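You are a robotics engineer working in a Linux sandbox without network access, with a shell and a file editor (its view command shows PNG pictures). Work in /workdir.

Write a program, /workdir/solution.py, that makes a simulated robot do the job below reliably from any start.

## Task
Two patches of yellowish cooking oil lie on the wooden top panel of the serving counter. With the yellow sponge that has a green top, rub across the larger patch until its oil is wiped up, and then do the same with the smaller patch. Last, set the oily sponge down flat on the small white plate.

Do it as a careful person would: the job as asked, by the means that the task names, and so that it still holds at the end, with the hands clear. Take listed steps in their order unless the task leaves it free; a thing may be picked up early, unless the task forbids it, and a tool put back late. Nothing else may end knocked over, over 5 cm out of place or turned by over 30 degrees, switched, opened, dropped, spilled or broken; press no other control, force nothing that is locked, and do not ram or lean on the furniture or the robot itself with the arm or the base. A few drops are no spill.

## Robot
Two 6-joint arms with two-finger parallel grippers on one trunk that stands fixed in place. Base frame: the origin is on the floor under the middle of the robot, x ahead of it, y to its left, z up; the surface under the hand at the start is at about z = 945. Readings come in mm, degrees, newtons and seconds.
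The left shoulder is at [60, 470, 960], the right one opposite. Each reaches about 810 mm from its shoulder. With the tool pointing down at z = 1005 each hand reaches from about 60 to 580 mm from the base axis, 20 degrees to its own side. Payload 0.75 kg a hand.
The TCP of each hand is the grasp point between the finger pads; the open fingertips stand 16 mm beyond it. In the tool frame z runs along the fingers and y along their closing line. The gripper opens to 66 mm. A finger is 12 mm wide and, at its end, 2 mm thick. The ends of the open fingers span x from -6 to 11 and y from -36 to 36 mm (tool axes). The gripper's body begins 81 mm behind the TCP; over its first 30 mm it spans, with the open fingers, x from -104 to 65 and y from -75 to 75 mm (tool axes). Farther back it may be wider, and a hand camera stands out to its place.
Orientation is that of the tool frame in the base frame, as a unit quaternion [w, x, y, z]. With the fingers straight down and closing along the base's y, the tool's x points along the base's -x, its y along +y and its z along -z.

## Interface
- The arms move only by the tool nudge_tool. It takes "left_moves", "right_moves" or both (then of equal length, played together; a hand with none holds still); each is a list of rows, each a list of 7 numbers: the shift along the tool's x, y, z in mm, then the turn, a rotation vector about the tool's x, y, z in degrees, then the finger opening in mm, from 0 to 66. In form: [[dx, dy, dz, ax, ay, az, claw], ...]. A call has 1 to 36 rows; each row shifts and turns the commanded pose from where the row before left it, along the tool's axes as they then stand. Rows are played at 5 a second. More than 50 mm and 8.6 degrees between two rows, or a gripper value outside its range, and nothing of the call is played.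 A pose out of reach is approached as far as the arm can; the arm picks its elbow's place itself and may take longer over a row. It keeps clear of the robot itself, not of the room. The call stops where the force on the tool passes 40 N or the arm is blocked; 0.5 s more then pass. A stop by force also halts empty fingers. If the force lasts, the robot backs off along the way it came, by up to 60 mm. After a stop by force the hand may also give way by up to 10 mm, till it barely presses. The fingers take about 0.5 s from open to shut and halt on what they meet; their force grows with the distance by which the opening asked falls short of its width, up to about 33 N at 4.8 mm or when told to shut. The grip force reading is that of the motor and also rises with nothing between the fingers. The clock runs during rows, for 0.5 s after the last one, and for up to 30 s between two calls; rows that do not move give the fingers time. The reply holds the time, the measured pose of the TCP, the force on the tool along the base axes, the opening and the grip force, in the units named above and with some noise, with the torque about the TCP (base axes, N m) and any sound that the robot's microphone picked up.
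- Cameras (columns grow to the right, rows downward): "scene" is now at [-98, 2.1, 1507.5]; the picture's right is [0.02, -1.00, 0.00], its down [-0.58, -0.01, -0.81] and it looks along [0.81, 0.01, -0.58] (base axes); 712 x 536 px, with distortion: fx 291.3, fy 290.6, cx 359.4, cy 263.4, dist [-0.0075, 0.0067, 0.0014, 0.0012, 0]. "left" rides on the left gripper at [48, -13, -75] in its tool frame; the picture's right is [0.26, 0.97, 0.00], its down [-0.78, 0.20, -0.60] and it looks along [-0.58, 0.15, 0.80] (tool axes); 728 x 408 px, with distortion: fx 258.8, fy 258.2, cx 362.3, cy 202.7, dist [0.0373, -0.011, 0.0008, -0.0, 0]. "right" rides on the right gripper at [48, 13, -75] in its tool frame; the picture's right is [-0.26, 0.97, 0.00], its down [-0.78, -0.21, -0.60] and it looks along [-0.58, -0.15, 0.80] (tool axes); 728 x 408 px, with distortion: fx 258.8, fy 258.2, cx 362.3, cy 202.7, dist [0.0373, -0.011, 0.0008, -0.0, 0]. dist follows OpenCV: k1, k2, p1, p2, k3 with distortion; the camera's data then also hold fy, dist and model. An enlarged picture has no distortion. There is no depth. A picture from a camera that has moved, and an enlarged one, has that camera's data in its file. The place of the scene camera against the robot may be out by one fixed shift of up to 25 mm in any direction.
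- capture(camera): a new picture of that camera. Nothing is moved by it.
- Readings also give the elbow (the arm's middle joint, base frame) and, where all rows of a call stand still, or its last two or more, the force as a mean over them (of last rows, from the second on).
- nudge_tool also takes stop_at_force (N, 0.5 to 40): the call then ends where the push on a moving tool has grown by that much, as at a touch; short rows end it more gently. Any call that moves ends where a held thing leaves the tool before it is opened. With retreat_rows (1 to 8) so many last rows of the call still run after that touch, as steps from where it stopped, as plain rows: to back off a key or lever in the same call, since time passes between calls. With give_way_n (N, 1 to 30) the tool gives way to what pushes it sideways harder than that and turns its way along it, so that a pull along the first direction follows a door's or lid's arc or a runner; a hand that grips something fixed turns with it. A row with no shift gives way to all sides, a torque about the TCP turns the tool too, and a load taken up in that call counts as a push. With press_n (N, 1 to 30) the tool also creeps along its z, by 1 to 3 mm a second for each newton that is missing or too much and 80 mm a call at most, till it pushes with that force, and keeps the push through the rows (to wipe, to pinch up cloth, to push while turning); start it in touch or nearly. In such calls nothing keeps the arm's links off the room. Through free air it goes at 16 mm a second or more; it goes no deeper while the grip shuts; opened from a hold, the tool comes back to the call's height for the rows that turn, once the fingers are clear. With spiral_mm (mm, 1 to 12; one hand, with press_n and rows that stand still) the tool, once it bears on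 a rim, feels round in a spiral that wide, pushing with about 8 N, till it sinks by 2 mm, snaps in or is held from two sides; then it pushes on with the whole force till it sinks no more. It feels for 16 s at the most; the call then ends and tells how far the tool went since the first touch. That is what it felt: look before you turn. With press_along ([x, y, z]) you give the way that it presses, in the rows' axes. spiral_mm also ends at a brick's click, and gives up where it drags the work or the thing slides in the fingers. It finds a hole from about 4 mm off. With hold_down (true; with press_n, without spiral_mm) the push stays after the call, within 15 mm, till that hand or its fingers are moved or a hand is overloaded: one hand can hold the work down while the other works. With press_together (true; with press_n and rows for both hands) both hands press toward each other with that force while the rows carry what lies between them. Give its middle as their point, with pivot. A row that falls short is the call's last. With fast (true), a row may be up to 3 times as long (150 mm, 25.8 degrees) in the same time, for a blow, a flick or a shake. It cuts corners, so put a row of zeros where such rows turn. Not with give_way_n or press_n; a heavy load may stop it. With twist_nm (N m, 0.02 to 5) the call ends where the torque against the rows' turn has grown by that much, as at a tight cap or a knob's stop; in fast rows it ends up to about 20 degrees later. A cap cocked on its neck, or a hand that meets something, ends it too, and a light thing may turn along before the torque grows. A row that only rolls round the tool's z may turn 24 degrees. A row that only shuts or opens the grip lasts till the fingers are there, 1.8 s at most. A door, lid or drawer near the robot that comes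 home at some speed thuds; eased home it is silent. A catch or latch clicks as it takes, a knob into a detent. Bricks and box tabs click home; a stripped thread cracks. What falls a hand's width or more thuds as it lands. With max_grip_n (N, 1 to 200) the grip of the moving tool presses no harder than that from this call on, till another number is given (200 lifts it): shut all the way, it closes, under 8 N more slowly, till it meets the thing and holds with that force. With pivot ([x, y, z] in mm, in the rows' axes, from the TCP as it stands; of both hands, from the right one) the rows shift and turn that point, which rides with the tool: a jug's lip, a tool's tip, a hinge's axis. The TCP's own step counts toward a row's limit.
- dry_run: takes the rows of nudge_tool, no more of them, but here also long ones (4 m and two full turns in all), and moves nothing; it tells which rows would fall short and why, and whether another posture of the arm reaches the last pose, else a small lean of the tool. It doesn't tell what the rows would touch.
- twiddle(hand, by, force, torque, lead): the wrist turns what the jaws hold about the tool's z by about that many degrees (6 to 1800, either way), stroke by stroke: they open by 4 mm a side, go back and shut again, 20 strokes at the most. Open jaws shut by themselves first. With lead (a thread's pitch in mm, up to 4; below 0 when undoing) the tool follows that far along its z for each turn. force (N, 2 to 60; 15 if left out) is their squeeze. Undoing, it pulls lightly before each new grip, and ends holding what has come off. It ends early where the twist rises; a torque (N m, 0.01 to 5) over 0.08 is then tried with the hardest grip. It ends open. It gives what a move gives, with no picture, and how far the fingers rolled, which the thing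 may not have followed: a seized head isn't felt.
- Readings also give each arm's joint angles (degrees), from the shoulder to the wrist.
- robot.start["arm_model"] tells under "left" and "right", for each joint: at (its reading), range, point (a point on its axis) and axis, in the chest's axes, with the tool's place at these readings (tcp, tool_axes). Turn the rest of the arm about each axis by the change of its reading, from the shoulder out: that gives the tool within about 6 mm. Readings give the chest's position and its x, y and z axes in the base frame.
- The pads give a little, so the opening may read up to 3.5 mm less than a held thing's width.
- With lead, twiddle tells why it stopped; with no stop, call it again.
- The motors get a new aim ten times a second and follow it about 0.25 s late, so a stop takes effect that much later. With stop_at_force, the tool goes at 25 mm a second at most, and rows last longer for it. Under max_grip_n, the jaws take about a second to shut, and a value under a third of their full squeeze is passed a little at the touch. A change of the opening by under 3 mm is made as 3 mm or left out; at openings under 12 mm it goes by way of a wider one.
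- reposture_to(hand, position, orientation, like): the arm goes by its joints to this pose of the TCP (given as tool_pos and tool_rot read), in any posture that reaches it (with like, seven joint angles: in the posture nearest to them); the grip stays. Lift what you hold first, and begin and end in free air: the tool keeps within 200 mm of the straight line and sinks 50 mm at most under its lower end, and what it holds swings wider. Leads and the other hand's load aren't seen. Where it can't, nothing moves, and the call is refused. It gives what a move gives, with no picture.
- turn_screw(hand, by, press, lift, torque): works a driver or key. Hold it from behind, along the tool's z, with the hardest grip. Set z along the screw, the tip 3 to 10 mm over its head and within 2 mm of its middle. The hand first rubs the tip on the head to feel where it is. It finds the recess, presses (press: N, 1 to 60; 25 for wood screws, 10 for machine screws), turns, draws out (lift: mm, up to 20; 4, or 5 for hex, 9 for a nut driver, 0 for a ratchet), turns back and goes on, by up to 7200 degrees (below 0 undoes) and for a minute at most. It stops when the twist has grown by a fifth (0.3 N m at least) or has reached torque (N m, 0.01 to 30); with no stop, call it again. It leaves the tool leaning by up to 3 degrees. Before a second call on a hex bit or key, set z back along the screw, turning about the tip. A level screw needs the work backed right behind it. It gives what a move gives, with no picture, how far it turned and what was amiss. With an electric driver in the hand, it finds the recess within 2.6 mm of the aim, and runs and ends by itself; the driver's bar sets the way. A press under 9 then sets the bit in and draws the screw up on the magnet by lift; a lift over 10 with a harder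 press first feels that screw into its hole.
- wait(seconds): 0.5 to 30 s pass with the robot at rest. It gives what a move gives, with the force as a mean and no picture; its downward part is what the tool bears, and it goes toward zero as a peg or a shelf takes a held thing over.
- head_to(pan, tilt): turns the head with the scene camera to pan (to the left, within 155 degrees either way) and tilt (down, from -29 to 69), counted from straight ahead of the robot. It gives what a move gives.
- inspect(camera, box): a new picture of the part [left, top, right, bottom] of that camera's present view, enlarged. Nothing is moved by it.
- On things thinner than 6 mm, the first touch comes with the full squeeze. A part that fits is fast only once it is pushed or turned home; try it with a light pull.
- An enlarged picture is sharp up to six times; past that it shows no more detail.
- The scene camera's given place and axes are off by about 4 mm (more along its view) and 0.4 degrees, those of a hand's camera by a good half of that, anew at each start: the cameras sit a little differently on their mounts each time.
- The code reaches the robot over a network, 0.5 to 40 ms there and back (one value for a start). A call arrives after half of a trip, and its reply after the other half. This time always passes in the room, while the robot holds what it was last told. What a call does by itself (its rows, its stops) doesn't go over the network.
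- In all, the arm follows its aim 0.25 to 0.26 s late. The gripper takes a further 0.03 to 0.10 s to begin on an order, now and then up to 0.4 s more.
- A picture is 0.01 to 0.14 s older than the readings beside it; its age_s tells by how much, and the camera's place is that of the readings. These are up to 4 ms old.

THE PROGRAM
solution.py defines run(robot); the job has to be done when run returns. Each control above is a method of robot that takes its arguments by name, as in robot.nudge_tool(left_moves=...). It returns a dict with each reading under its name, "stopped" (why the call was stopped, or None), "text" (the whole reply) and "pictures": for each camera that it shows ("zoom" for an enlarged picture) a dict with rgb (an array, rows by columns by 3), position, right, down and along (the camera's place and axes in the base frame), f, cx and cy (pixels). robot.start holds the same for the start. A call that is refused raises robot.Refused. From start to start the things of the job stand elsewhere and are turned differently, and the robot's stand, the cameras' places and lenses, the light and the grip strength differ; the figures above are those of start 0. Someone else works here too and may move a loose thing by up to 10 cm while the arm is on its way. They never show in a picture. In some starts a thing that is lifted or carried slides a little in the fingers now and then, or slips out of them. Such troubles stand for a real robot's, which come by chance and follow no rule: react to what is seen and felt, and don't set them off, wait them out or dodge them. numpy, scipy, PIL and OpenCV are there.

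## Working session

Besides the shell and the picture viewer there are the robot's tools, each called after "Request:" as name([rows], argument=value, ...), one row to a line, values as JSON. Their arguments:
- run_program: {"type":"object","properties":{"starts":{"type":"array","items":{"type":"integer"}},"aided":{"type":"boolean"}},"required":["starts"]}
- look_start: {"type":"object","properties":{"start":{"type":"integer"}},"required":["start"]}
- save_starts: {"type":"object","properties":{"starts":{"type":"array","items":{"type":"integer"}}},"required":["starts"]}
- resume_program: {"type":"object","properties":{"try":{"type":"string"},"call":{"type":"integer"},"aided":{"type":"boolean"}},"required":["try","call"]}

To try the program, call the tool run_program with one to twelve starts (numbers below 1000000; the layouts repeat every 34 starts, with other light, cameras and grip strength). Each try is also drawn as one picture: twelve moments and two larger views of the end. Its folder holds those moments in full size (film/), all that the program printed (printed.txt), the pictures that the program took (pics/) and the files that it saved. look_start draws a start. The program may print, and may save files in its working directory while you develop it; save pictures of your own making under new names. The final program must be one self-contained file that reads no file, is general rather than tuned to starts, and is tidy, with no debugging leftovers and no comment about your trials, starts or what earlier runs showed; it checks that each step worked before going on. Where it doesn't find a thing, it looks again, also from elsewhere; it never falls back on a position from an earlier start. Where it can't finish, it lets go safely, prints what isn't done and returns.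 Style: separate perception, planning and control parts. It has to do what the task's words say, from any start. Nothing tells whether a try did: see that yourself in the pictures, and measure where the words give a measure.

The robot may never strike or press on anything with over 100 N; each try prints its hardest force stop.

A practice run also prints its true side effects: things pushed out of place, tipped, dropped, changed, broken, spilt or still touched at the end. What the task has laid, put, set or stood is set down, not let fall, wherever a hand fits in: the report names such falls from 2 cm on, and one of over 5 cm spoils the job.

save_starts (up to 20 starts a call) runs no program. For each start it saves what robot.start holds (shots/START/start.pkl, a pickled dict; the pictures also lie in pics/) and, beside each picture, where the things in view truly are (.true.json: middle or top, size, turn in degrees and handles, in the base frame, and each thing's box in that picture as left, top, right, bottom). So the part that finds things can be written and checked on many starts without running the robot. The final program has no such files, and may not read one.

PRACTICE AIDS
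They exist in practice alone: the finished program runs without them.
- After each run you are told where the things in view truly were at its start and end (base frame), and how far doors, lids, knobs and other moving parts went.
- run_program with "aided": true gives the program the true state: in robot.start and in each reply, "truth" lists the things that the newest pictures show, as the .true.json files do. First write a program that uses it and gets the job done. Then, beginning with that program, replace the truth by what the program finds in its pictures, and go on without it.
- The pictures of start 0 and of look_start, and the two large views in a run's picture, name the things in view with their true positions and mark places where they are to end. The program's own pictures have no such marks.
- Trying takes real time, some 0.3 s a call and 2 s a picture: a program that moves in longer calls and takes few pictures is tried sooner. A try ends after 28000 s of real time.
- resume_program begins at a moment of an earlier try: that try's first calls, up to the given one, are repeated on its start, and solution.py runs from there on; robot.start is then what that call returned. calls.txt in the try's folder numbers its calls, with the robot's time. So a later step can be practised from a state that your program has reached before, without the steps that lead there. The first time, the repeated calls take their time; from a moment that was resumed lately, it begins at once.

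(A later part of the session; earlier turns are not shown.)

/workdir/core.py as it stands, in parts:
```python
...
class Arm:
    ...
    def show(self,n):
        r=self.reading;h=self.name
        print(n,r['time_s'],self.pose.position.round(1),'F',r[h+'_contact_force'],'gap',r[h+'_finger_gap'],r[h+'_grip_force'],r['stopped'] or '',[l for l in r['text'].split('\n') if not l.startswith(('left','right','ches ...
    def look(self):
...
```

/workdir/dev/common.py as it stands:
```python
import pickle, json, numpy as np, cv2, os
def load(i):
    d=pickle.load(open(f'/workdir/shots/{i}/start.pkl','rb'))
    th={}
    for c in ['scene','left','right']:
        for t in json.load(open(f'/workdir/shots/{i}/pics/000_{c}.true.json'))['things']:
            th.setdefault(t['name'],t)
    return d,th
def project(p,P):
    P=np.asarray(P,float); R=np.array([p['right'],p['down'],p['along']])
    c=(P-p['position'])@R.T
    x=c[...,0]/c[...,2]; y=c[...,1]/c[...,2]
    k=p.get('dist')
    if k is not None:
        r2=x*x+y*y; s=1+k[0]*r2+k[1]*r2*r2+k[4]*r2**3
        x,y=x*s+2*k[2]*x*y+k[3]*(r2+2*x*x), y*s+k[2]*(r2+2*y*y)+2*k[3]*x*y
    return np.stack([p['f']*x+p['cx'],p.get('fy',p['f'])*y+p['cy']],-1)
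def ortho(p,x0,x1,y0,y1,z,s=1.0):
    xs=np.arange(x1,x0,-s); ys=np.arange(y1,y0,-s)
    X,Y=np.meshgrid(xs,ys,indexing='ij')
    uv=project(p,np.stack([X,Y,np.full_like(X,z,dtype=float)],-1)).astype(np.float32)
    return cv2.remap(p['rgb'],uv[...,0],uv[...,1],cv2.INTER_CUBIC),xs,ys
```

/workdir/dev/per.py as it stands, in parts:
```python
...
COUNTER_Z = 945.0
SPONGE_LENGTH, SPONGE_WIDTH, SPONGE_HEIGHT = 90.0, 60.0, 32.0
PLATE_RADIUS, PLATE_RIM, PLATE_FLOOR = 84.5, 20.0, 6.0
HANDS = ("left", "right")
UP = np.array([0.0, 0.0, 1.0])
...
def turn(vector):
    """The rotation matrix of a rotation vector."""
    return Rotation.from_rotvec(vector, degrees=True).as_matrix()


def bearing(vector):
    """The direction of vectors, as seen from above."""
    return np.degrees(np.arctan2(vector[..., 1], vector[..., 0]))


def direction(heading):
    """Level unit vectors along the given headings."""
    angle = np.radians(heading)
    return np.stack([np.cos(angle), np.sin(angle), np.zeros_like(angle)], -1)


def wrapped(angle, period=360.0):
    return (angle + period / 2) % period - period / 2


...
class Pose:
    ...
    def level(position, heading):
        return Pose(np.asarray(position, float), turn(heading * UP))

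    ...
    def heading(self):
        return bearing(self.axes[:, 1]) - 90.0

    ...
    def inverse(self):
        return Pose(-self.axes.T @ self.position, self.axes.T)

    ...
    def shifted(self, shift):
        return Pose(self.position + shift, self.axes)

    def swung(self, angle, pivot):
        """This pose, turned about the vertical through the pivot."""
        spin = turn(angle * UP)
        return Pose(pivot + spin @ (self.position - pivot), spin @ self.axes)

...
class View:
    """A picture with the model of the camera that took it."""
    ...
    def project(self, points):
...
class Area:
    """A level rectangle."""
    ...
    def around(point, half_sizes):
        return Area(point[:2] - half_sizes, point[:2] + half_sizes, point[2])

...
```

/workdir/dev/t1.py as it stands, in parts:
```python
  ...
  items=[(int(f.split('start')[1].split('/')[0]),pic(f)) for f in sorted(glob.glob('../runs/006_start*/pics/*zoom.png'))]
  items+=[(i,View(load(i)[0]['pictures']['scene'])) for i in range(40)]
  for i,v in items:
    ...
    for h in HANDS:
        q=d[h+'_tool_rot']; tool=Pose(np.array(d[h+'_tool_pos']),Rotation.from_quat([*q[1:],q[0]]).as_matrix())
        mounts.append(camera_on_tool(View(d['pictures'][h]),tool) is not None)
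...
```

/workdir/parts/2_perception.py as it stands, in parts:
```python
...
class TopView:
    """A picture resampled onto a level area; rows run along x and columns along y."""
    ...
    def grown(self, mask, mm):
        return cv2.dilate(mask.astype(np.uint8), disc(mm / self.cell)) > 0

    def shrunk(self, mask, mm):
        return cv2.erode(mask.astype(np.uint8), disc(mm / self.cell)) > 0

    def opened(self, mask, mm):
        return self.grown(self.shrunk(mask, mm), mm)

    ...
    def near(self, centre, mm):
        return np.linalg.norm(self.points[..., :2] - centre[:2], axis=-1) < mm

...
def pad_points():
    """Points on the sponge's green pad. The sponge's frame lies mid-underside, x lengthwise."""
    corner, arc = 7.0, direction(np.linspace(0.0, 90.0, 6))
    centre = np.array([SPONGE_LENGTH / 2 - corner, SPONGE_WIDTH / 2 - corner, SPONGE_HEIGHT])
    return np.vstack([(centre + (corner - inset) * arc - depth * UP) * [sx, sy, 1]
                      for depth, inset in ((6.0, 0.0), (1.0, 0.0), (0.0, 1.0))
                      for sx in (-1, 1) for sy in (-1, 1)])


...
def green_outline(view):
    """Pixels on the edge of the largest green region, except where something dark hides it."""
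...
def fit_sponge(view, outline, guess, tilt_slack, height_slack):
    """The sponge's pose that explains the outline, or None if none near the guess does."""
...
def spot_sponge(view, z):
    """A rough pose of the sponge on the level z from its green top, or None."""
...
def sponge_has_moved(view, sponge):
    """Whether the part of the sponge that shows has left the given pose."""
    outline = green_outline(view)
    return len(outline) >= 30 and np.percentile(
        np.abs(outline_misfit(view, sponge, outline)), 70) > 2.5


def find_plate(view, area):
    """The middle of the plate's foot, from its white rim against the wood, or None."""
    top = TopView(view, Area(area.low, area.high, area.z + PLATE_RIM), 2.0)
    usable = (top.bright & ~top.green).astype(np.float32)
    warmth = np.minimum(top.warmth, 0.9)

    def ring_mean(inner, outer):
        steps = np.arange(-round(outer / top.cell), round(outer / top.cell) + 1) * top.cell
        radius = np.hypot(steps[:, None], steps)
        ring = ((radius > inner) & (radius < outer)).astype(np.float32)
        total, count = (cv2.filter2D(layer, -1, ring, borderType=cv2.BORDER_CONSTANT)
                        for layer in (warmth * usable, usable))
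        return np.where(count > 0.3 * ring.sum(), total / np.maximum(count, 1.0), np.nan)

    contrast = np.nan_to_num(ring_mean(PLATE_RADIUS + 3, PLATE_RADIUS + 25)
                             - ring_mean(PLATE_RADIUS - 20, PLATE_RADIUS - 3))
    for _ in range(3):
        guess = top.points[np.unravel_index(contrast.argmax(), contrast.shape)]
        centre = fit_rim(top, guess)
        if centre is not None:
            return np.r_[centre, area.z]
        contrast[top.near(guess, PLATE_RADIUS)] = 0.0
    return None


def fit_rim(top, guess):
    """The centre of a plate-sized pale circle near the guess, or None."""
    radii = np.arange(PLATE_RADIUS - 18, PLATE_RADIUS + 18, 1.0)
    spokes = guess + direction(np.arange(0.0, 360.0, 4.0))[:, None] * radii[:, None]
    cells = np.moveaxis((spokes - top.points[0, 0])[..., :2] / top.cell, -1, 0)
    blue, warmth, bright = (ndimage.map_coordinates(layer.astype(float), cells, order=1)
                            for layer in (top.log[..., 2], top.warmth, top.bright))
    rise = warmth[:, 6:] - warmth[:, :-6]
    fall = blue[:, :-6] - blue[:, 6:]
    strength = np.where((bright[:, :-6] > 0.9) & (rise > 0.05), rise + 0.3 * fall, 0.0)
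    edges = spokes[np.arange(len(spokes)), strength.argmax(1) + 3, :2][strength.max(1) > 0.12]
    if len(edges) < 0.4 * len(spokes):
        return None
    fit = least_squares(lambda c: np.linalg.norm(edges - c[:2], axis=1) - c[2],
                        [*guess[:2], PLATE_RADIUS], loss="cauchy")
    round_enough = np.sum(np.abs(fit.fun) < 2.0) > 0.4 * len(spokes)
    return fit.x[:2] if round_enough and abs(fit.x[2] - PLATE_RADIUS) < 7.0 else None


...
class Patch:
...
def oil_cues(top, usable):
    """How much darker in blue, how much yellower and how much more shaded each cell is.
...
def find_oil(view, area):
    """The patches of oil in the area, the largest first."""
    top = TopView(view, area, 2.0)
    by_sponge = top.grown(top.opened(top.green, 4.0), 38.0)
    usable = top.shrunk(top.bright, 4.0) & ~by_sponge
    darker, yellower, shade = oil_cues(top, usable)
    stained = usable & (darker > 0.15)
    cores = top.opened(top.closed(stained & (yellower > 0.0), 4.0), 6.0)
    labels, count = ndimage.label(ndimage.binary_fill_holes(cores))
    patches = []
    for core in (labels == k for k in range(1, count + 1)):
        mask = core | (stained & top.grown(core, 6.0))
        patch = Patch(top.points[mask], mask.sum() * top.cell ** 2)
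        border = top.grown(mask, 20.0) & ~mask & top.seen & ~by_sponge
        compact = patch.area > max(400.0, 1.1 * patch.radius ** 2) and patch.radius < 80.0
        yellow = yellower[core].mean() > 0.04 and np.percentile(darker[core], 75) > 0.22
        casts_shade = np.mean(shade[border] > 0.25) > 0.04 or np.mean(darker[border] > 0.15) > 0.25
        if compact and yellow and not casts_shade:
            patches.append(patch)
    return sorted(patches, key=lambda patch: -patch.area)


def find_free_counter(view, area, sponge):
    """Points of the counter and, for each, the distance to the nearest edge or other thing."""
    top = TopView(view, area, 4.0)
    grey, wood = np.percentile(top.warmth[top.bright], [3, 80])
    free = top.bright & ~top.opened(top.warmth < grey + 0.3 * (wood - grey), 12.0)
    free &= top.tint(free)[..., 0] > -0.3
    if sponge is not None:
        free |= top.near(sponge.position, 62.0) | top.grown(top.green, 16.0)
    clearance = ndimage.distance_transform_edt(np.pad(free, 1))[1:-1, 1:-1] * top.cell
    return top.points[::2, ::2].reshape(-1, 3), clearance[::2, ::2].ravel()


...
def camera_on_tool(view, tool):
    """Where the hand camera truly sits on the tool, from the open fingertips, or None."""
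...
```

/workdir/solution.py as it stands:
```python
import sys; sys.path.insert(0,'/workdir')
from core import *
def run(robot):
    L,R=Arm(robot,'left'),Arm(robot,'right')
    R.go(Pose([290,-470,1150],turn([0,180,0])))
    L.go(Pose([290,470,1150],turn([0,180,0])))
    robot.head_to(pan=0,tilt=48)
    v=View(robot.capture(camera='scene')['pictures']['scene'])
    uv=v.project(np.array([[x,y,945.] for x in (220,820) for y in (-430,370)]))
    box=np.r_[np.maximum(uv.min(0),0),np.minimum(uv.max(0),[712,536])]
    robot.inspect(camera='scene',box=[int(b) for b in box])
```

```bash
cd /workdir; python3 - <<'E'
s=open('parts/1_geometry.py').read()
s=s.replace("return bearing(self.axes[:, 1]) - 90.0","return wrapped(bearing(self.axes[:, 1]) - 90.0)")
open('parts/1_geometry.py','w').write(s)
s=open('parts/2_perception.py').read()
a=s.index('    patches = []\n    for core'); b=s.index('def find_free_counter')
s=s[:a]+'''    found = []
    for core in (labels == k for k in range(1, count + 1)):
        mask = core | (stained & top.grown(core, 6.0))
        patch = Patch(top.points[mask], mask.sum() * top.cell ** 2)
        border = top.grown(mask, 20.0) & ~mask & top.seen & ~by_sponge
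        compact = patch.area > max(400.0, 1.1 * patch.radius ** 2) and patch.radius < 80.0
        yellow = yellower[core].mean() > 0.04 and np.percentile(darker[core], 75) > 0.25
        sharp = np.median(darker[top.grown(mask, 8.0) & ~top.grown(mask, 2.0)]) < 0.05
        if compact and yellow and sharp and np.mean(shade[border] > 0.25) < 0.04:
            found.append((yellower[core].sum(), patch))
    clearest = sorted(found, key=lambda item: -item[0])[:2]
    return sorted((patch for _, patch in clearest), key=lambda patch: -patch.area)


def find_leftovers(view, patch, others):
    """What is left round a wiped patch: points of oil, and points on the edge of a thin film.

    Gives None if the place is hidden.
    """
    top = TopView(view, Area.around(patch.centre, np.array([90.0, 170.0])), 1.5)
    usable = top.shrunk(top.bright, 5.0) & ~top.grown(top.opened(top.green, 3.0), 38.0)
    for other in others:
        usable &= ~top.near(other.centre, other.radius + 18.0)
    if not usable[top.near(patch.centre, patch.radius + 5.0)].all():
        return None
    zone = usable & top.near(patch.centre, patch.radius + 35.0)
    darker, yellower, shade = oil_cues(top, usable)
    oil = top.opened(zone & (darker > 0.18) & (yellower > 0.02), 1.5)
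    smooth = ndimage.gaussian_filter(top.log[..., :2].mean(-1) * 0 + top.log[..., 0], (2.0, 0.7))
    step = np.roll(smooth, 2, 1) - np.roll(smooth, -2, 1)
    step -= ndimage.median_filter(step, (1, 15))
    labels, _ = ndimage.label(top.shrunk(zone, 4.0) & (np.abs(step) > 0.012))
    sizes = np.bincount(labels.ravel()) * top.cell ** 2
    film = (labels > 0) & (sizes[labels] > 50.0)
    return top.points[oil], top.points[film]


'''+s[b:]
s=s.replace('"""The patches of oil in the area, the largest first."""','"""The two clearest patches of oil in the area, the larger first."""')
s=s.replace('''    """The middle of the plate's foot, from its white rim against the wood, or None."""''','''    """The middle of the plate's foot and its apparent radius, from its pale rim, or None."""''')
s=s.replace('''        centre = fit_rim(top, guess)
        if centre is not None:
            return np.r_[centre, area.z]''','''        circle = fit_rim(top, guess)
        if circle is not None:
            return np.r_[circle[:2], area.z], circle[2]''')
s=s.replace('"""The centre of a plate-sized pale circle near the guess, or None."""','"""A plate-sized pale circle (x, y, radius) near the guess, or None."""')
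s=s.replace("return fit.x[:2] if round_enough and abs(fit.x[2] - PLATE_RADIUS) < 7.0 else None","return fit.x if round_enough and abs(fit.x[2] - PLATE_RADIUS) < 8.0 else None")
open('parts/2_perception.py','w').write(s)
E
cat > parts/3_planning.py <<'E'
# ---------------------------------------------------------------------------------------
# Planning
# ---------------------------------------------------------------------------------------

CARRY_HEIGHT = 40.0
LOOK_HEIGHT = 65.0
LANE_SHIFT = 16.0
SPOT_CLEARANCE = 62.0
TILTS = (0.0, 10.0, 20.0, 30.0, 38.0, 45.0, 50.0)


@dataclass(frozen=True)
class Grip:
    """A hold across the sponge's width; the fingers lean forward along it for more reach."""
    hand: str
    tilt: float

    def pose(self, height=0.0):
        """The tool in the sponge's frame, at this height on the line that it comes in along."""
        lean = np.radians(self.tilt)
        back = 0.35 * self.tilt + 0.6 * height * np.tan(lean)
        up = 9.0 + 16.0 * np.cos(lean) + 10.0 * np.sin(lean) + height
        return Pose(np.array([-back, 0.0, up]), turn([0.0, 180.0 - self.tilt, 0.0]))


GRIPS = [Grip(hand, tilt) for hand in HANDS for tilt in TILTS]


class Reach:
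    """What one arm reaches. Its shift takes points of the map to the arm's own readings."""

    def __init__(self, model, chest):
        joints = np.array(model["point"])
        self.shoulder = joints[1] + chest
        self.upper = np.linalg.norm(joints[3] - joints[1])
        self.fore = np.linalg.norm(joints[5] - joints[3])
        self.hand = np.linalg.norm(model["tcp"] - joints[5])
        self.shift = np.zeros(3)

    def outward(self, points):
        """The heading from the shoulder to points of the map."""
        return bearing(points + self.shift - self.shoulder)

    def strain(self, grip, points, heading, height=0.0):
        """How near the arm is to its limits with the sponge at these points: 0 easy, 1 limit."""
        tool, ahead = grip.pose(height), direction(heading)
        along, up = (tool.position - self.hand * tool.axes[:, 2])[[0, 2]]
        wrist = points + self.shift + along * ahead + up * UP - self.shoulder
        span, radius = np.linalg.norm(wrist, axis=-1), np.linalg.norm(wrist[..., :2], axis=-1)
        fold = (span ** 2 + self.fore ** 2 - self.upper ** 2) / (2 * span * self.fore)
        slope = np.arctan2(wrist[..., 2], radius) - np.arccos(np.clip(fold, -1.0, 1.0))
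        aside = wrapped(heading - bearing(wrist))
        forward, down = tool.axes[0, 2] * np.cos(np.radians(aside)), -tool.axes[2, 2]
        bend = np.degrees(np.arccos(forward * np.cos(slope) - down * np.sin(slope)))
        roll = np.degrees(np.arctan2(tool.axes[0, 2] * np.sin(np.radians(aside)),
                                     forward * np.sin(slope) + down * np.cos(slope)))
        longest = self.upper + self.fore - 4.0
        measures = ((span, longest - 90.0, longest), (radius, 280.0, 160.0),
                    (bend, 45.0, 20.0), (bend, 108.0, 122.0),
                    (np.abs(roll), 45.0, 100.0), (np.abs(aside), 70.0, 140.0))
        return np.max([np.maximum((value - easy) / (limit - easy), 0.0)
                       for value, easy, limit in measures], 0)

    def pick_strain(self, grip, points, heading):
        return np.maximum(self.strain(grip, points, heading),
                          self.strain(grip, points, heading, LOOK_HEIGHT))

    def carry_strain(self, grip, points, heading):
        return np.maximum(self.strain(grip, points, heading),
                          self.strain(grip, points, heading, CARRY_HEIGHT))

    def goal_strain(self, grip, goal):
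        heading = self.outward(goal.point)
        return max(self.carry_strain(grip, goal.point + step * direction(heading), heading)
                   for step in goal.span)


@dataclass
class Goal:
    """A place that the sponge has to reach, with the nearest and farthest steps out from it."""
    point: np.ndarray
    span: tuple


@dataclass
class FreeCounter:
    points: np.ndarray
    clearance: np.ndarray

    def without(self, centre, radius):
        distance = np.linalg.norm(self.points[:, :2] - centre[:2], axis=1) - radius
        return FreeCounter(self.points, np.minimum(self.clearance, distance))

    def spots(self):
        """The places with room for the sponge, and a cost that grows as the room gets tight."""
        roomy = self.clearance > SPOT_CLEARANCE
        return self.points[roomy], np.maximum(0.0, 95.0 - self.clearance[roomy]) / 50.0


def work_cost(reach, grip, goals):
    """How hard the goals are with this grip; a later one out of reach means a change of grip."""
    strains = [reach.goal_strain(grip, goal) for goal in goals]
    if strains[0] > 1.0:
        return np.inf
    return (max(strain for strain in strains if strain <= 1.0) + grip.tilt / 200.0
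            + 3.0 * sum(strain > 1.0 for strain in strains))


def limited(strain):
    return np.where(strain <= 1.0, strain, np.inf)


def plan_relay(reaches, carrier, start, goals, free):
    """Where the carrying grip should lay the sponge for a better one: (cost, point, heading)."""
    points, tightness = free.spots()
    best = (np.inf, None, None)
    detour = np.linalg.norm(points - start, axis=1) / 1000.0
    for worker in GRIPS if len(points) else []:
        reach = reaches[worker.hand]
        cost = work_cost(reach, worker, goals)
        for aside in (0.0, -25.0, 25.0) if cost < best[0] else ():
            taking = reach.outward(points) + aside
            take = limited(reach.pick_strain(worker, points, taking) + 0.15)
            for laying in (wrapped(taking), wrapped(taking + 180.0)):
                lay = limited(reaches[carrier.hand].pick_strain(carrier, points, laying))
                total = cost + 0.5 * (take + lay) + tightness + detour + abs(aside) / 200.0
                k = total.argmin()
                if total[k] < best[0]:
                    best = (total[k], points[k], laying[k])
    return best


def plan_pick(reaches, sponge, goals, free, favoured=None):
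    """The best (grip, heading) to take the sponge with, or None if no arm reaches it.

    The grip serves the goals itself, or else carries the sponge to where another can.
    """
    options = []
    for grip in GRIPS:
        reach = reaches[grip.hand]
        strain, heading = min((reach.pick_strain(grip, sponge.position, heading), heading)
                              for heading in wrapped(sponge.heading + np.array([0.0, 180.0])))
        if strain <= 1.0:
            cost = work_cost(reach, grip, goals)
            if not np.isfinite(cost):
                cost = 0.6 + grip.tilt / 200.0 + plan_relay(
                    reaches, grip, sponge.position, goals, free)[0]
            options.append((cost + 0.5 * strain - 0.3 * (grip.hand == favoured), grip, heading))
    cost, grip, heading = min(options, key=lambda option: option[0], default=(np.inf, None, None))
    return (grip, heading) if np.isfinite(cost) else None


def plan_lanes(reach, grip, oil, obstacles):
    """Arcs about the shoulder that cover the oil and miss the obstacles: (radius, from, to).

    On such an arc only the shoulder swings, so the sponge keeps its height and pressure.
    """
    def polar(points):
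        return (np.linalg.norm((points + reach.shift - reach.shoulder)[:, :2], axis=1),
                reach.outward(points))

    radii, angles = polar(oil)
    obstacle_radii, obstacle_angles = polar(obstacles)
    middle, centre = (radii.min() + radii.max()) / 2, (angles.min() + angles.max()) / 2
    shift = max(LANE_SHIFT, np.ptp(radii) / 2 + 25.0 - SPONGE_LENGTH / 2)
    lanes = []
    for radius in (middle, middle + shift, middle - shift):
        degree = np.radians(radius)
        half = max(np.ptp(angles) / 2 * degree + 14.0, 35.0)
        in_lane = np.abs(obstacle_radii - radius) < SPONGE_LENGTH / 2 + 18.0
        ahead = (obstacle_angles[in_lane] - centre) * degree
        margin = SPONGE_WIDTH / 2 + 18.0
        low = max(-half, ahead[ahead < 0].max(initial=-np.inf) + margin)
        high = min(half, ahead[ahead >= 0].min(initial=np.inf) - margin)
        point = arc_point(reach, radius, centre, oil[0, 2])
        if high - low > 25.0 and reach.carry_strain(grip, point, centre) <= 1.0:
            lanes.append((radius, centre + low / degree, centre + high / degree))
    return lanes


def arc_point(reach, radius, angle, z):
    """The point of the map at this distance and heading from the shoulder."""
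    return np.r_[(reach.shoulder - reach.shift + radius * direction(angle))[:2], z]


def plan_step_aside(reach, grip, centre, free):
    """Where to hold the sponge so that the head camera sees the counter round the centre."""
    offsets = (free.points - centre)[:, :2]
    distance = np.linalg.norm(offsets, axis=1)
    own_side = np.sign(reach.shoulder[1]) * bearing(offsets)
    strain = reach.carry_strain(grip, free.points, reach.outward(free.points))
    cost = (limited(strain) + np.abs(distance - 200.0) / 60.0 + np.abs(own_side - 75.0) / 90.0
            + np.maximum(0.0, 75.0 - free.clearance) / 30.0)
    cost[(distance < 150.0) | (own_side < 0.0) | (own_side > 110.0)] = np.inf
    return free.points[cost.argmin()] if np.isfinite(cost.min()) else None


def plan_plate_aim(reach, grip, plate):
    """The point of the plate's floor nearest to its middle that the grip reaches, or None."""
    heading = reach.outward(plate)
    for short in np.arange(0.0, 19.0, 2.0):
        point = plate + PLATE_FLOOR * UP - short * direction(heading)
        if reach.carry_strain(grip, point, heading) <= 1.0:
            return point
    return None


E
cat > parts/4_control.py <<'E'
# ---------------------------------------------------------------------------------------
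# Control
# ---------------------------------------------------------------------------------------

OPEN, SHUT = 66.0, 0.0
GRIP_FORCE, RUB_FORCE, TOUCH_FORCE = 11.0, 3.0, 1.5
HELD_GAPS = (18.0, 59.0)
MAX_ROWS = 36
STROKES_PER_LANE = 6


class Setback(Exception):
    """A step went wrong, and can be tried again from a fresh look."""


class GiveUp(Exception):
    """The job can't be finished."""


class Arm:
    """Moves one arm and knows how it holds the sponge."""

    def __init__(self, robot, hand):
        self.robot, self.hand = robot, hand
        self.reach = Reach(robot.start["arm_model"][hand], np.array(robot.start["chest position"]))
        self.opening = OPEN
        self.grip = self.hold = self.lean = None
        self.read(robot.start)
        view = View(robot.start["pictures"][hand])
        self.given_mount = self.pose.inverse() @ view.pose
        self.mounts = []
        self.learn_mount(view)

    def read(self, reply):
        w, x, y, z = reply[self.hand + "_tool_rot"]
        self.pose = Pose(np.array(reply[self.hand + "_tool_pos"]),
                         Rotation.from_quat([x, y, z, w]).as_matrix())
        self.gap = reply[self.hand + "_finger_gap"]
        self.reply = reply

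    def learn_mount(self, view):
        mount = camera_on_tool(view, self.pose)
        if mount is not None:
            self.mounts.append(mount.position)

    def look(self, tips_are_free):
        """A picture from the hand camera, placed where the fingertips show it to be."""
        view = View(self.robot.capture(camera=self.hand)["pictures"][self.hand])
        self.pose = view.pose @ self.given_mount.inverse()
        if tips_are_free:
            self.learn_mount(view)
        if self.mounts:
            view.pose = self.pose @ Pose(np.median(self.mounts, 0), self.given_mount.axes)
        return view

    def play(self, rows, **options):
        """Play rows of (shift, turn); raises a Setback on a stop or when the sponge is gone."""
        rows = [[*map(float, row), self.opening] for row in rows]
        for first in range(0, len(rows), MAX_ROWS):
            reply = self.robot.nudge_tool(
                **{self.hand + "_moves": rows[first:first + MAX_ROWS]}, **options)
            self.read(reply)
            if self.grip and self.gap < HELD_GAPS[0]:
                self.grip = None
                raise Setback("the sponge slipped out of the fingers")
            if reply["stopped"]:
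                raise Setback(reply["stopped"])

    def follow(self, poses, step):
        """Go through the poses, in rows no longer than the step."""
        rows, last = [], self.pose
        for pose in poses:
            shift, spin = pose.position - last.position, last.turn_to(pose)
            count = int(max(np.linalg.norm(shift) / step, np.linalg.norm(spin) / 6.0)) + 1
            for k in range(count):
                axes = last.axes @ turn(spin * k / count)
                rows.append(np.r_[axes.T @ shift, spin] / count)
            last = pose
        self.play(rows + [np.zeros(6)])

    def settle(self, target, tolerance, step=12.0):
        """Correct the soft joints' error until the tool is this near the target."""
        for _ in range(3):
            if np.linalg.norm(target.position - self.pose.position) < tolerance:
                return
            self.follow([target], step)

    def move(self, target, tolerance, step=30.0):
        self.follow([target], step)
        self.settle(target, tolerance)

    def press_down(self, force):
        """Creep down until the sponge bears on what lies under it."""
        for _ in range(5):
            height = self.pose.position[2]
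            self.play(np.zeros((7, 6)), press_n=force,
                      press_along=[float(v) for v in -self.pose.axes[2]])
            dbg(self, "press")
            if height - self.pose.position[2] < 1.5:
                return

    def open(self):
        self.grip, self.opening = None, OPEN
        self.play(np.zeros((3, 6)))

    def close_on(self, sponge, grip):
        """Shut the fingers softly on the sponge, whose pose is given as the arm reads it."""
        self.opening = SHUT
        self.play(np.zeros((6, 6)), max_grip_n=GRIP_FORCE)
        if not HELD_GAPS[0] < self.gap < HELD_GAPS[1]:
            raise Setback("the fingers did not close on the sponge")
        hold = sponge.inverse() @ self.pose
        hold = hold.swung(-hold.heading, hold.position)
        self.grip, self.hold = grip, Pose(hold.position * [1, 0, 1], hold.axes)
        outward = bearing(sponge.position - self.reach.shoulder)
        self.lean = turn(-outward * UP) @ sponge.axes @ turn((outward - sponge.heading) * UP)

    @property
    def sponge_point(self):
        """Where the held sponge is on the map."""
        return (self.pose @ self.hold.inverse()).position - self.reach.shift

    def holding_at(self, point, heading):
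        """The tool's pose that has the held sponge level at a point of the map."""
        outward = self.reach.outward(point)
        axes = turn(outward * UP) @ self.lean @ turn((heading - outward) * UP)
        return Pose(point + self.reach.shift, axes) @ self.hold

    def above(self, point, heading, height):
        """The point this high on the line that the held sponge comes down along."""
        back = (self.grip.pose(height).position - self.grip.pose().position)[0]
        return point + height * UP + back * direction(heading)

    def lift(self, z):
        """Raise the held sponge to at least the height z of the map."""
        rise = z - self.sponge_point[2]
        if rise > 3.0:
            shift = self.above(np.zeros(3), self.pose.heading, rise)
            self.move(self.pose.shifted(shift), 5.0, step=15.0)

    def carry(self, point, heading):
        """Take the lifted sponge level to a point of the map."""
        start, start_heading = self.sponge_point, self.pose.heading
        shares = np.linspace(0.0, 1.0, 2 + int(abs(heading - start_heading) / 30.0))[1:]
        poses = [self.holding_at(start + share * (point - start),
                                 start_heading + share * (heading - start_heading))
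                 for share in shares]
        self.follow(poses, 25.0)
        self.settle(poses[-1], 12.0)

    def touch_down(self, point, heading, force):
        """Lower the held sponge from above onto the point; gives how high above it it stops."""
        self.follow([self.holding_at(point + 20.0 * UP, heading)], 10.0)
        self.follow([self.holding_at(point + 9.0 * UP, heading)], 8.0)
        self.press_down(force)
        return self.sponge_point[2] - point[2]

    def sweep(self, angles):
        """Swing about the shoulder to each of these headings in turn."""
        now = self.reach.outward(self.sponge_point)
        path = np.concatenate([np.linspace(a, b, 7)[1:] for a, b in zip([now, *angles], angles)])
        self.follow([self.pose.swung(angle - now, self.reach.shoulder) for angle in path], 25.0)

    def back_off(self):
        """Open the fingers and draw them out, up and back along the way they point."""
        if self.opening != OPEN:
            self.open()
        way = UP - 0.9 * self.pose.axes[:, 2] * [1, 1, 0]
        self.move(self.pose.shifted(LOOK_HEIGHT * way), 20.0, step=12.0)

    def park(self):
        """Take the empty hand high and to its own side, clear of the counter and the view."""
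        rest = Pose(self.reach.shoulder + [230.0, 0.0, 190.0], turn([0.0, 180.0, 0.0]))
        if np.linalg.norm(rest.position - self.pose.position) > 30.0:
            self.move(rest, 25.0)


class Head:
    """Finds the things of the job with the head camera. Its sightings make up the map."""

    AIMS = ((0.0, 48.0), (-15.0, 55.0), (15.0, 42.0), (0.0, 36.0))

    def __init__(self, robot):
        self.robot = robot
        self.area = Area(np.array([180.0, -520.0]), np.array([860.0, 420.0]), COUNTER_Z)
        self.aim = self.whole = None

    def turn_to(self, aim):
        if aim != self.aim:
            self.robot.head_to(pan=aim[0], tilt=aim[1])
            self.robot.wait(seconds=0.5)
            self.aim = aim
            self.whole = View(self.robot.capture(camera="scene")["pictures"]["scene"])

    def zoom(self, area):
        """An enlarged picture of the area."""
        pixels = self.whole.project(area.corners)
        size = self.whole.size
        middle = np.clip((pixels.min(0) + pixels.max(0)) / 2, size / 12, size - size / 12)
        half = np.maximum(np.ptp(pixels, axis=0) / 2, size / 12)
        box = np.r_[np.maximum(middle - half, 0), np.minimum(middle + half, size)]
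        reply = self.robot.inspect(camera="scene", box=[int(edge) for edge in box])
        return View(reply["pictures"]["zoom"])

    def search(self, what, find):
        """What find gives for a view of the counter, from other angles if need be."""
        for aim in (self.aim or self.AIMS[0], *self.AIMS[1:], self.AIMS[0]):
            self.turn_to(aim)
            found = find(self.zoom(self.area))
            if found is not None:
                return found
        raise GiveUp(f"could not find {what}")

    def plate_near(self, point, reach):
        """The plate's middle and apparent radius if it stands within reach of the point."""
        area = Area.around(np.r_[point[:2], self.area.z], PLATE_RADIUS + 25.0 + reach)
        view = self.zoom(area)
        return view, find_plate(view, area)

    def measure_level(self):
        """Set the counter's height on the map so that the plate has its true size."""
        def find(view):
            rough = find_plate(view, self.area)
            return rough and self.plate_near(rough[0], 10.0)[1]
        _, radius = self.search("the plate", find)
        drop = self.whole.pose.position[2] - self.area.z - PLATE_RIM
        self.area.z += float(np.clip(drop * (1 - PLATE_RADIUS / radius), -35.0, 35.0))

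    def plate(self, last_seen=None):
        found = self.plate_near(last_seen, 110.0)[1] if last_seen is not None else None
        return (found or self.search("the plate", lambda view: find_plate(view, self.area)))[0]

    def patches(self):
        def find(view):
            patches = find_oil(view, self.area)
            return patches if len(patches) == 2 else None
        return self.search("both patches of oil", find)

    def sponge(self, plate):
        """The sponge's pose, on the counter or on the plate."""
        def find(view):
            rough = spot_sponge(view, self.area.z)
            if rough is None:
                return None
            on_plate = np.linalg.norm(rough.position - plate) < PLATE_RADIUS + SPONGE_LENGTH / 2
            close = self.zoom(Area.around(rough.position, 110.0))
            guess = spot_sponge(close, self.area.z + PLATE_FLOOR * on_plate)
            slacks = (10.0, 1.0) if on_plate else (0.5, 0.1)
            return guess and fit_sponge(close, green_outline(close), guess, *slacks)
        return self.search("the sponge", find)

    def free_counter(self, sponge):
        return FreeCounter(*find_free_counter(self.zoom(self.area), self.area, sponge))


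class Job:
    """The steps of the job, each checked before the next."""

    def __init__(self, robot):
        self.robot = robot
        self.head = Head(robot)
        self.arms = {hand: Arm(robot, hand) for hand in HANDS}
        self.reaches = {hand: arm.reach for hand, arm in self.arms.items()}
        self.gauged = set()
        self.patches, self.plate, self.free = [], None, None
        self.to_do = ["wipe up the larger patch", "wipe up the smaller patch",
                      "set the sponge down on the plate"]

    @property
    def holder(self):
        return next((arm for arm in self.arms.values() if arm.grip), None)

    @property
    def carry_z(self):
        return self.head.area.z + CARRY_HEIGHT

    @property
    def goals(self):
        return [*(Goal(patch.centre, (-LANE_SHIFT, LANE_SHIFT)) for patch in self.patches),
                Goal(self.plate + PLATE_FLOOR * UP, (-8.0,))]

    def run(self):
        self.retry(self.survey)
        while self.patches:
            self.retry(self.wipe)
            self.patches.pop(0)
            print("done:", self.to_do.pop(0))
        self.retry(self.lay_on_plate)
        print("done:", self.to_do.pop(0))

    def retry(self, step):
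        for _ in range(8):
            try:
                return step()
            except (Setback, self.robot.Refused) as trouble:
                print("trying again:", trouble)
                self.recover()
        raise GiveUp("too many setbacks")

    def recover(self):
        """Lift a held sponge clear and take empty hands out of the way."""
        for arm in self.arms.values():
            for _ in range(3):
                try:
                    if arm.grip:
                        arm.lift(self.carry_z)
                    else:
                        if arm.opening != OPEN or arm.pose.position[2] < COUNTER_Z + 80.0:
                            arm.back_off()
                        arm.park()
                    break
                except (Setback, self.robot.Refused) as trouble:
                    print("while drawing back:", trouble)

    def survey(self):
        for arm in self.arms.values():
            arm.park()
        self.head.measure_level()
        for reach in self.reaches.values():
            reach.shift = (COUNTER_Z - self.head.area.z) * UP
        self.patches = self.head.patches()
        print("DBG level", self.head.area.z, [(p.centre.round(), p.area) for p in self.patches])

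    def free_counter(self):
        free = self.free.without(self.plate, PLATE_RADIUS)
        for patch in self.patches:
            free = free.without(patch.centre, patch.radius + 10.0)
        return free

    def take_sponge(self, serves):
        """The arm that holds the sponge with a grip that serves, after a relay if need be."""
        for _ in range(4):
            if not self.holder:
                self.pick_up()
            if serves(self.holder):
                return self.holder
            self.relay(self.holder)
        raise GiveUp("no grip on the sponge reaches the place")

    def pick_up(self):
        self.plate = self.head.plate(self.plate)
        sponge = self.head.sponge(self.plate)
        self.free = self.head.free_counter(sponge)
        plan = None
        for _ in range(4):
            last, plan = plan, plan_pick(self.reaches, sponge, self.goals, self.free_counter(),
                                         plan and plan[0].hand)
            print("DBG plan", plan, sponge.position.round(1), sponge.heading.round(1), self.plate.round(1))
            if plan is None:
                raise GiveUp("the sponge is out of reach")
            if plan == last:
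                break
            if last and last[0].hand != plan[0].hand:
                self.arms[last[0].hand].park()
            seen = self.gauge(*plan, sponge)
        grip, heading = last
        arm = self.arms[grip.hand]
        seen = self.straddle(arm, grip, seen)
        self.set_shift(arm, seen.position - sponge.position)
        arm.close_on(seen, grip)
        dbg(arm, "closed")
        arm.lift(self.carry_z)
        dbg(arm, "lifted")

    def set_shift(self, arm, shift):
        self.gauged.add(arm.hand)
        for hand, reach in self.reaches.items():
            if hand == arm.hand or hand not in self.gauged:
                reach.shift = shift

    def gauge(self, grip, heading, sponge):
        """Bring the hand over the sponge; gives the sponge's pose as that arm reads it."""
        arm = self.arms[grip.hand]
        expected = Pose.level(sponge.position + arm.reach.shift, heading)
        arm.move(expected @ grip.pose(LOOK_HEIGHT), 15.0)
        view = arm.look(tips_are_free=True)
        if sponge_has_moved(self.head.zoom(Area.around(sponge.position, 180.0)), sponge):
            raise Setback("the sponge has been moved")
        seen = fit_sponge(view, green_outline(view), expected, 5.0, 15.0)
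        if seen is None or np.linalg.norm(seen.position - expected.position) > 60.0:
            raise Setback("the hand camera doesn't see the sponge where it should be")
        self.set_shift(arm, seen.position - sponge.position)
        print("DBG gauge", arm.reach.shift.round(1), expected.turn_to(seen).round(1), len(arm.mounts))
        return seen

    def straddle(self, arm, grip, sponge):
        """Lower the open fingers round the sponge under the hand camera; gives its last pose."""
        def step_to(height):
            arm.follow([sponge @ grip.pose(height)], 8.0)
            view = arm.look(tips_are_free=height > 30.0)
            seen = fit_sponge(view, green_outline(view), sponge, 1.5, 3.0)
            if (seen is None or np.linalg.norm(seen.position - sponge.position) > 14.0
                    or np.linalg.norm(sponge.turn_to(seen)) > 9.0):
                raise Setback("the sponge did not stay where it was")
            error = ((seen.inverse() @ arm.pose).position - grip.pose(height).position)
            print("DBG  h", height, error.round(1), (seen.position - sponge.position).round(1), (seen @ grip.pose()).turn_to(arm.pose).round(1))
            return seen, error

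        for height in (46.0, 37.0):
            sponge, error = step_to(height)
        for height in (30.0, 29.0, 28.0, 28.0, 28.0):
            sponge, error = step_to(height)
            if abs(error[1]) < 1.3:
                break
        else:
            raise Setback("could not centre the fingers over the sponge")
        sponge, error = step_to(15.0)
        for _ in range(3):
            sponge, error = step_to(0.0)
            if abs(error[2]) < 2.5 and abs(error[0]) < 6.0:
                return sponge
        raise Setback("the fingers did not get down round the sponge")

    def set_down(self, arm, point, heading):
        """Lay the held sponge on a point of the map, and take the hand away."""
        height = arm.touch_down(point, heading, TOUCH_FORCE)
        dbg(arm, f"touch {height:.1f} off {(arm.sponge_point - point).round(1)}")
        if height > 14.0:
            raise Setback("the sponge came down on something")

    def relay(self, arm):
        """Lay the sponge on the counter where a better grip can take it."""
        _, point, heading = plan_relay(self.reaches, arm.grip, arm.sponge_point, self.goals,
                                       self.free_counter())
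        print("DBG relay", point, heading)
        if point is None:
            raise GiveUp("no grip on the sponge reaches the place")
        arm.lift(self.carry_z)
        arm.carry(arm.above(point, heading, CARRY_HEIGHT), heading)
        self.set_down(arm, point, heading)
        arm.back_off()
        arm.park()

    def wipe(self):
        """Rub the first patch, and then what is left of it, until the wood is clean."""
        patch, others = self.patches[0], self.patches[1:]
        oil, film_rounds = patch.points, 0
        for _ in range(7):
            arm = self.take_sponge(lambda arm: self.lanes(arm, oil))
            for lane in self.lanes(arm, oil):
                self.rub(arm, *lane)
            oil, film = self.inspect(arm, patch, others)
            print("DBG left", len(oil), len(film))
            if not len(oil):
                if not len(film) or film_rounds == 2:
                    return
                film_rounds += 1
            oil = np.vstack([oil, film])
        raise GiveUp("some oil does not come off")

    def lanes(self, arm, oil):
        rim = self.plate + PLATE_RADIUS * direction(np.arange(0.0, 360.0, 5.0))
        obstacles = np.vstack([rim, *(patch.points for patch in self.patches[1:])])
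        return plan_lanes(arm.reach, arm.grip, oil, obstacles)

    def rub(self, arm, radius, low, high):
        now = arm.reach.outward(arm.sponge_point)
        first, second = sorted((low, high), key=lambda angle: abs(angle - now))
        point = arc_point(arm.reach, radius, first, self.head.area.z)
        arm.carry(arm.above(point, first, CARRY_HEIGHT), first)
        height = arm.touch_down(point, first, RUB_FORCE)
        dbg(arm, f"lane {radius:.0f} {np.radians(high - low) * radius:.0f} h {height:.1f} off {(arm.sponge_point - point).round(1)}")
        if height > 14.0:
            raise Setback("the sponge came down on something")
        arm.sweep([second, first] * (STROKES_PER_LANE // 2))
        dbg(arm, f"swept {(arm.sponge_point - point).round(1)}")
        arm.lift(self.carry_z)

    def inspect(self, arm, patch, others):
        """Hold the sponge aside and look at what is left of the patch."""
        point = plan_step_aside(arm.reach, arm.grip, patch.centre, self.free_counter())
        if point is not None:
            arm.carry(point + CARRY_HEIGHT * UP, arm.reach.outward(point))
        area = Area.around(patch.centre, np.array([90.0, 170.0]))
        print("DBG aside", point, arm.sponge_point.round(1))
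        return self.head.search("the wiped place", lambda _: find_leftovers(
            self.head.zoom(area), patch, others))

    def lay_on_plate(self):
        self.plate = self.head.plate(self.plate)
        arm = self.take_sponge(lambda arm: self.plate_aim(arm) is not None)
        point = self.plate_aim(arm)
        heading = arm.reach.outward(point)
        arm.carry(arm.above(point, heading, CARRY_HEIGHT - PLATE_FLOOR), heading)
        self.check_plate()
        self.set_down(arm, point, heading)
        self.check_plate()
        arm.back_off()
        arm.park()
        self.plate = self.head.plate(self.plate)
        sponge = self.head.sponge(self.plate)
        off = np.linalg.norm((sponge.position - self.plate)[:2])
        slant = np.degrees(np.arccos(sponge.axes[2, 2]))
        print("DBG final", off, slant, (sponge.position - self.plate).round(1))
        if off > 26.0 or slant > 9.0:
            raise Setback("the sponge doesn't lie flat in the plate")

    def plate_aim(self, arm):
        return plan_plate_aim(arm.reach, arm.grip, self.plate)

    def check_plate(self):
        before, self.plate = self.plate, self.head.plate(self.plate)
        if np.linalg.norm(self.plate - before) > 6.0:
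            raise Setback("the plate has been moved")

    def let_go(self):
        """Lay a held sponge on the nearest free place of the counter and clear the hands."""
        arm = self.holder
        if arm:
            try:
                points, _ = self.free_counter().spots()
                headings = arm.reach.outward(points)
                cost = np.linalg.norm(points - arm.sponge_point, axis=1) + limited(
                    arm.reach.pick_strain(arm.grip, points, headings))
                if len(points) and np.isfinite(cost.min()):
                    point, heading = points[cost.argmin()], headings[cost.argmin()]
                    arm.lift(self.carry_z)
                    arm.carry(arm.above(point, heading, CARRY_HEIGHT), heading)
                arm.press_down(TOUCH_FORCE)
            except (Setback, self.robot.Refused) as trouble:
                print("while laying the sponge down:", trouble)
            arm.grip = None
        self.recover()


def dbg(arm, text):
    r, h = arm.reply, arm.hand
    print("DBG", r["time_s"], text, arm.pose.position.round(1), "F", r[h + "_contact_force"], "gap", arm.gap,
          [(t["centre"], t["top_z"]) for t in r.get("truth", []) if t["name"] == "sponge"])


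def run(robot):
    job = Job(robot)
    try:
        job.run()
    except GiveUp as reason:
        job.let_go()
        print(f"Stopped: {reason}. Not done: {'; '.join(job.to_do)}.")
E
cat > build.sh <<'E'
cd /workdir; cat parts/1_geometry.py parts/2_perception.py parts/3_planning.py parts/4_control.py > solution.py; cp solution.py dev/per.py
E
sh build.sh; cd dev; cat > t5.py <<'E'
from t1 import *
import pickle
lay=pickle.load(open('layouts.pkl','rb'))
np.set_printoptions(precision=0,suppress=True,linewidth=200)
for i in range(34):
    d,th=load(i); L=lay[i]; z=np.array([1,1,0]); Z=945*UP
    reaches={h:Reach(d['arm_model'][h],np.array(d['chest position'])) for h in HANDS}
    big,small,pl=(L[k]*z+Z for k in('big','small','plate'))
    X,Y=np.meshgrid(np.arange(180,860,8.),np.arange(-520,420,8.),indexing='ij'); P=np.c_[X.ravel(),Y.ravel(),np.full(X.size,945.)]
    free=FreeCounter(P,P[:,0]-(big[0]-115)).without(pl,85).without(big,45).without(small,35).without(np.array(th['nail brush']['centre']),50)
    goals=[Goal(big,(-16,16)),Goal(small,(-16,16)),Goal(pl+6*UP,(-8,))]
    t=time.time(); sp=Pose.level(L['sponge']*z+Z,L['yaw']); g,h=plan_pick(reaches,sp,goals,free)
    txt=f'{i} {g.hand} {g.tilt:.0f} h{h:.0f} s{reaches[g.hand].pick_strain(g,sp.position,h):.2f}'
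    if reaches[g.hand].goal_strain(g,goals[0])>1 or i in():
        c,p,hh=plan_relay(reaches,g,sp.position,goals,free); sp=Pose.level(p,hh); g,h=plan_pick(reaches,sp,goals,free)
        txt+=f' -> {p[:2]} {hh:.0f} {g.hand} {g.tilt:.0f} h{h:.0f} s{reaches[g.hand].pick_strain(g,sp.position,h):.2f}'
    print(txt,['%.2f'%reaches[g.hand].goal_strain(g,x) for x in goals],[None if (a:=plan_step_aside(reaches[g.hand],g,c,free)) is None else (a-c)[:2].round().tolist() for c in (big,small)],'%.1fs'%(time.time()-t))
E
python3 t5.py
```

```text
0 left 38 h6 s0.03 ['0.66', '0.50', '0.90'] [[49.0, 195.0], [102.0, 172.0]] 0.5s
1 left 30 h4 s0.08 -> [300.  16.] -116 right 10 h64 s0.61 ['0.00', '0.12', '0.09'] [[75.0, -222.0], [48.0, -197.0]] 2.2s
2 left 45 h-79 s0.13 ['0.91', '0.92', '0.59'] [[174.0, 254.0], [147.0, 71.0]] 0.4s
3 right 20 h107 s0.90 ['0.00', '0.17', '0.30'] [[101.0, -185.0], [50.0, -192.0]] 0.9s
4 left 38 h-42 s0.24 -> [308. -56.] -96 right 10 h84 s0.09 ['0.00', '0.34', '0.55'] [[106.0, -170.0], [47.0, -185.0]] 1.2s
5 left 38 h-67 s0.00 ['0.70', '0.31', '0.68'] [[47.0, 195.0], [92.0, 212.0]] 0.3s
6 right 38 h55 s0.30 ['0.78', '0.88', '0.79'] [[115.0, -164.0], [64.0, -187.0]] 1.2s
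7 left 45 h11 s0.10 ['0.89', '0.98', '0.61'] [[119.0, 161.0], [84.0, 186.0]] 0.3s
8 right 20 h79 s0.06 ['0.00', '0.60', '0.50'] [[111.0, -163.0], [44.0, -194.0]] 0.6s
9 right 20 h30 s0.43 ['0.00', '0.41', '0.36'] [[114.0, -164.0], [63.0, -187.0]] 0.3s
10 right 10 h-3 s0.95 ['0.00', '0.37', '0.55'] [[115.0, -165.0], [56.0, -196.0]] 0.6s
11 right 38 h48 s0.27 ['0.68', '0.80', '0.77'] [[137.0, -146.0], [54.0, -193.0]] 1.1s
12 left 20 h-18 s0.13 ['0.00', '0.42', '0.49'] [[71.0, 187.0], [108.0, 172.0]] 0.1s
13 left 30 h-7 s0.00 -> [356.  16.] -96 right 30 h84 s0.06 ['0.34', '0.61', '0.22'] [[107.0, -170.0], [48.0, -185.0]] 2.2s
14 left 10 h-63 s0.00 -> [324. 104.] -115 right 38 h65 s0.18 ['0.77', '0.79', '0.73'] [[122.0, -159.0], [39.0, -198.0]] 2.3s
15 left 38 h12 s0.00 ['0.50', '0.85', '1.47'] [[156.0, 126.0], [105.0, 199.0]] 0.5s
16 right 30 h8 s0.90 ['0.15', '0.32', '1.44'] [[135.0, -148.0], [44.0, -195.0]] 0.9s
17 left 30 h-34 s0.54 ['0.16', '0.81', '0.05'] [[55.0, 191.0], [20.0, 256.0]] 0.0s
18 right 20 h1 s0.77 ['0.00', '0.35', '0.00'] [[101.0, -186.0], [50.0, -185.0]] 0.4s
19 right 38 h79 s0.74 ['0.76', '0.79', '0.52'] [[83.0, -215.0], [48.0, -198.0]] 1.1s
20 right 30 h96 s0.13 ['0.29', '0.34', '0.05'] [[109.0, -167.0], [34.0, -198.0]] 1.0s
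21 left 38 h-6 s0.01 ['0.63', '0.58', '0.27'] [[57.0, 192.0], [62.0, 241.0]] 0.5s
22 left 38 h46 s0.67 ['0.67', '0.47', '0.26'] [[43.0, 196.0], [144.0, 101.0]] 0.3s
23 left 45 h-10 s0.32 ['0.60', '1.66', '2.32'] [[160.0, 116.0], [101.0, 197.0]] 0.0s
24 left 38 h-123 s0.50 ['0.67', '0.48', '0.65'] [[58.0, 192.0], [95.0, 201.0]] 0.8s
25 left 20 h-71 s0.00 -> [300.  56.] -115 right 30 h65 s0.00 ['0.34', '0.77', '0.76'] [[119.0, -163.0], [52.0, -194.0]] 2.1s
26 left 45 h17 s0.12 ['0.96', '0.55', '0.79'] [[88.0, 180.0], [61.0, 237.0]] 0.3s
27 left 30 h-29 s0.00 -> [356.  16.] -96 right 30 h84 s0.06 ['0.33', '0.53', '0.05'] [[109.0, -170.0], [42.0, -193.0]] 2.0s
28 left 38 h13 s0.19 ['0.67', '0.45', '0.24'] [[41.0, 197.0], [86.0, 182.0]] 0.4s
29 left 30 h-31 s0.03 -> [348.   8.] -96 right 30 h84 s0.00 ['0.32', '0.53', '0.76'] [[109.0, -165.0], [50.0, -196.0]] 1.9s
30 right 38 h125 s0.97 ['0.78', '0.81', '0.50'] [[100.0, -184.0], [65.0, -191.0]] 0.7s
31 left 38 h-3 s0.28 ['0.78', '0.51', '0.69'] [[54.0, 192.0], [131.0, 153.0]] 0.4s
32 left 45 h-42 s0.94 ['0.94', '0.63', '0.91'] [[99.0, 175.0], [88.0, 184.0]] 0.2s
33 right 30 h68 s0.67 ['0.26', '0.34', '0.27'] [[109.0, -172.0], [58.0, -187.0]] 1.1s
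```

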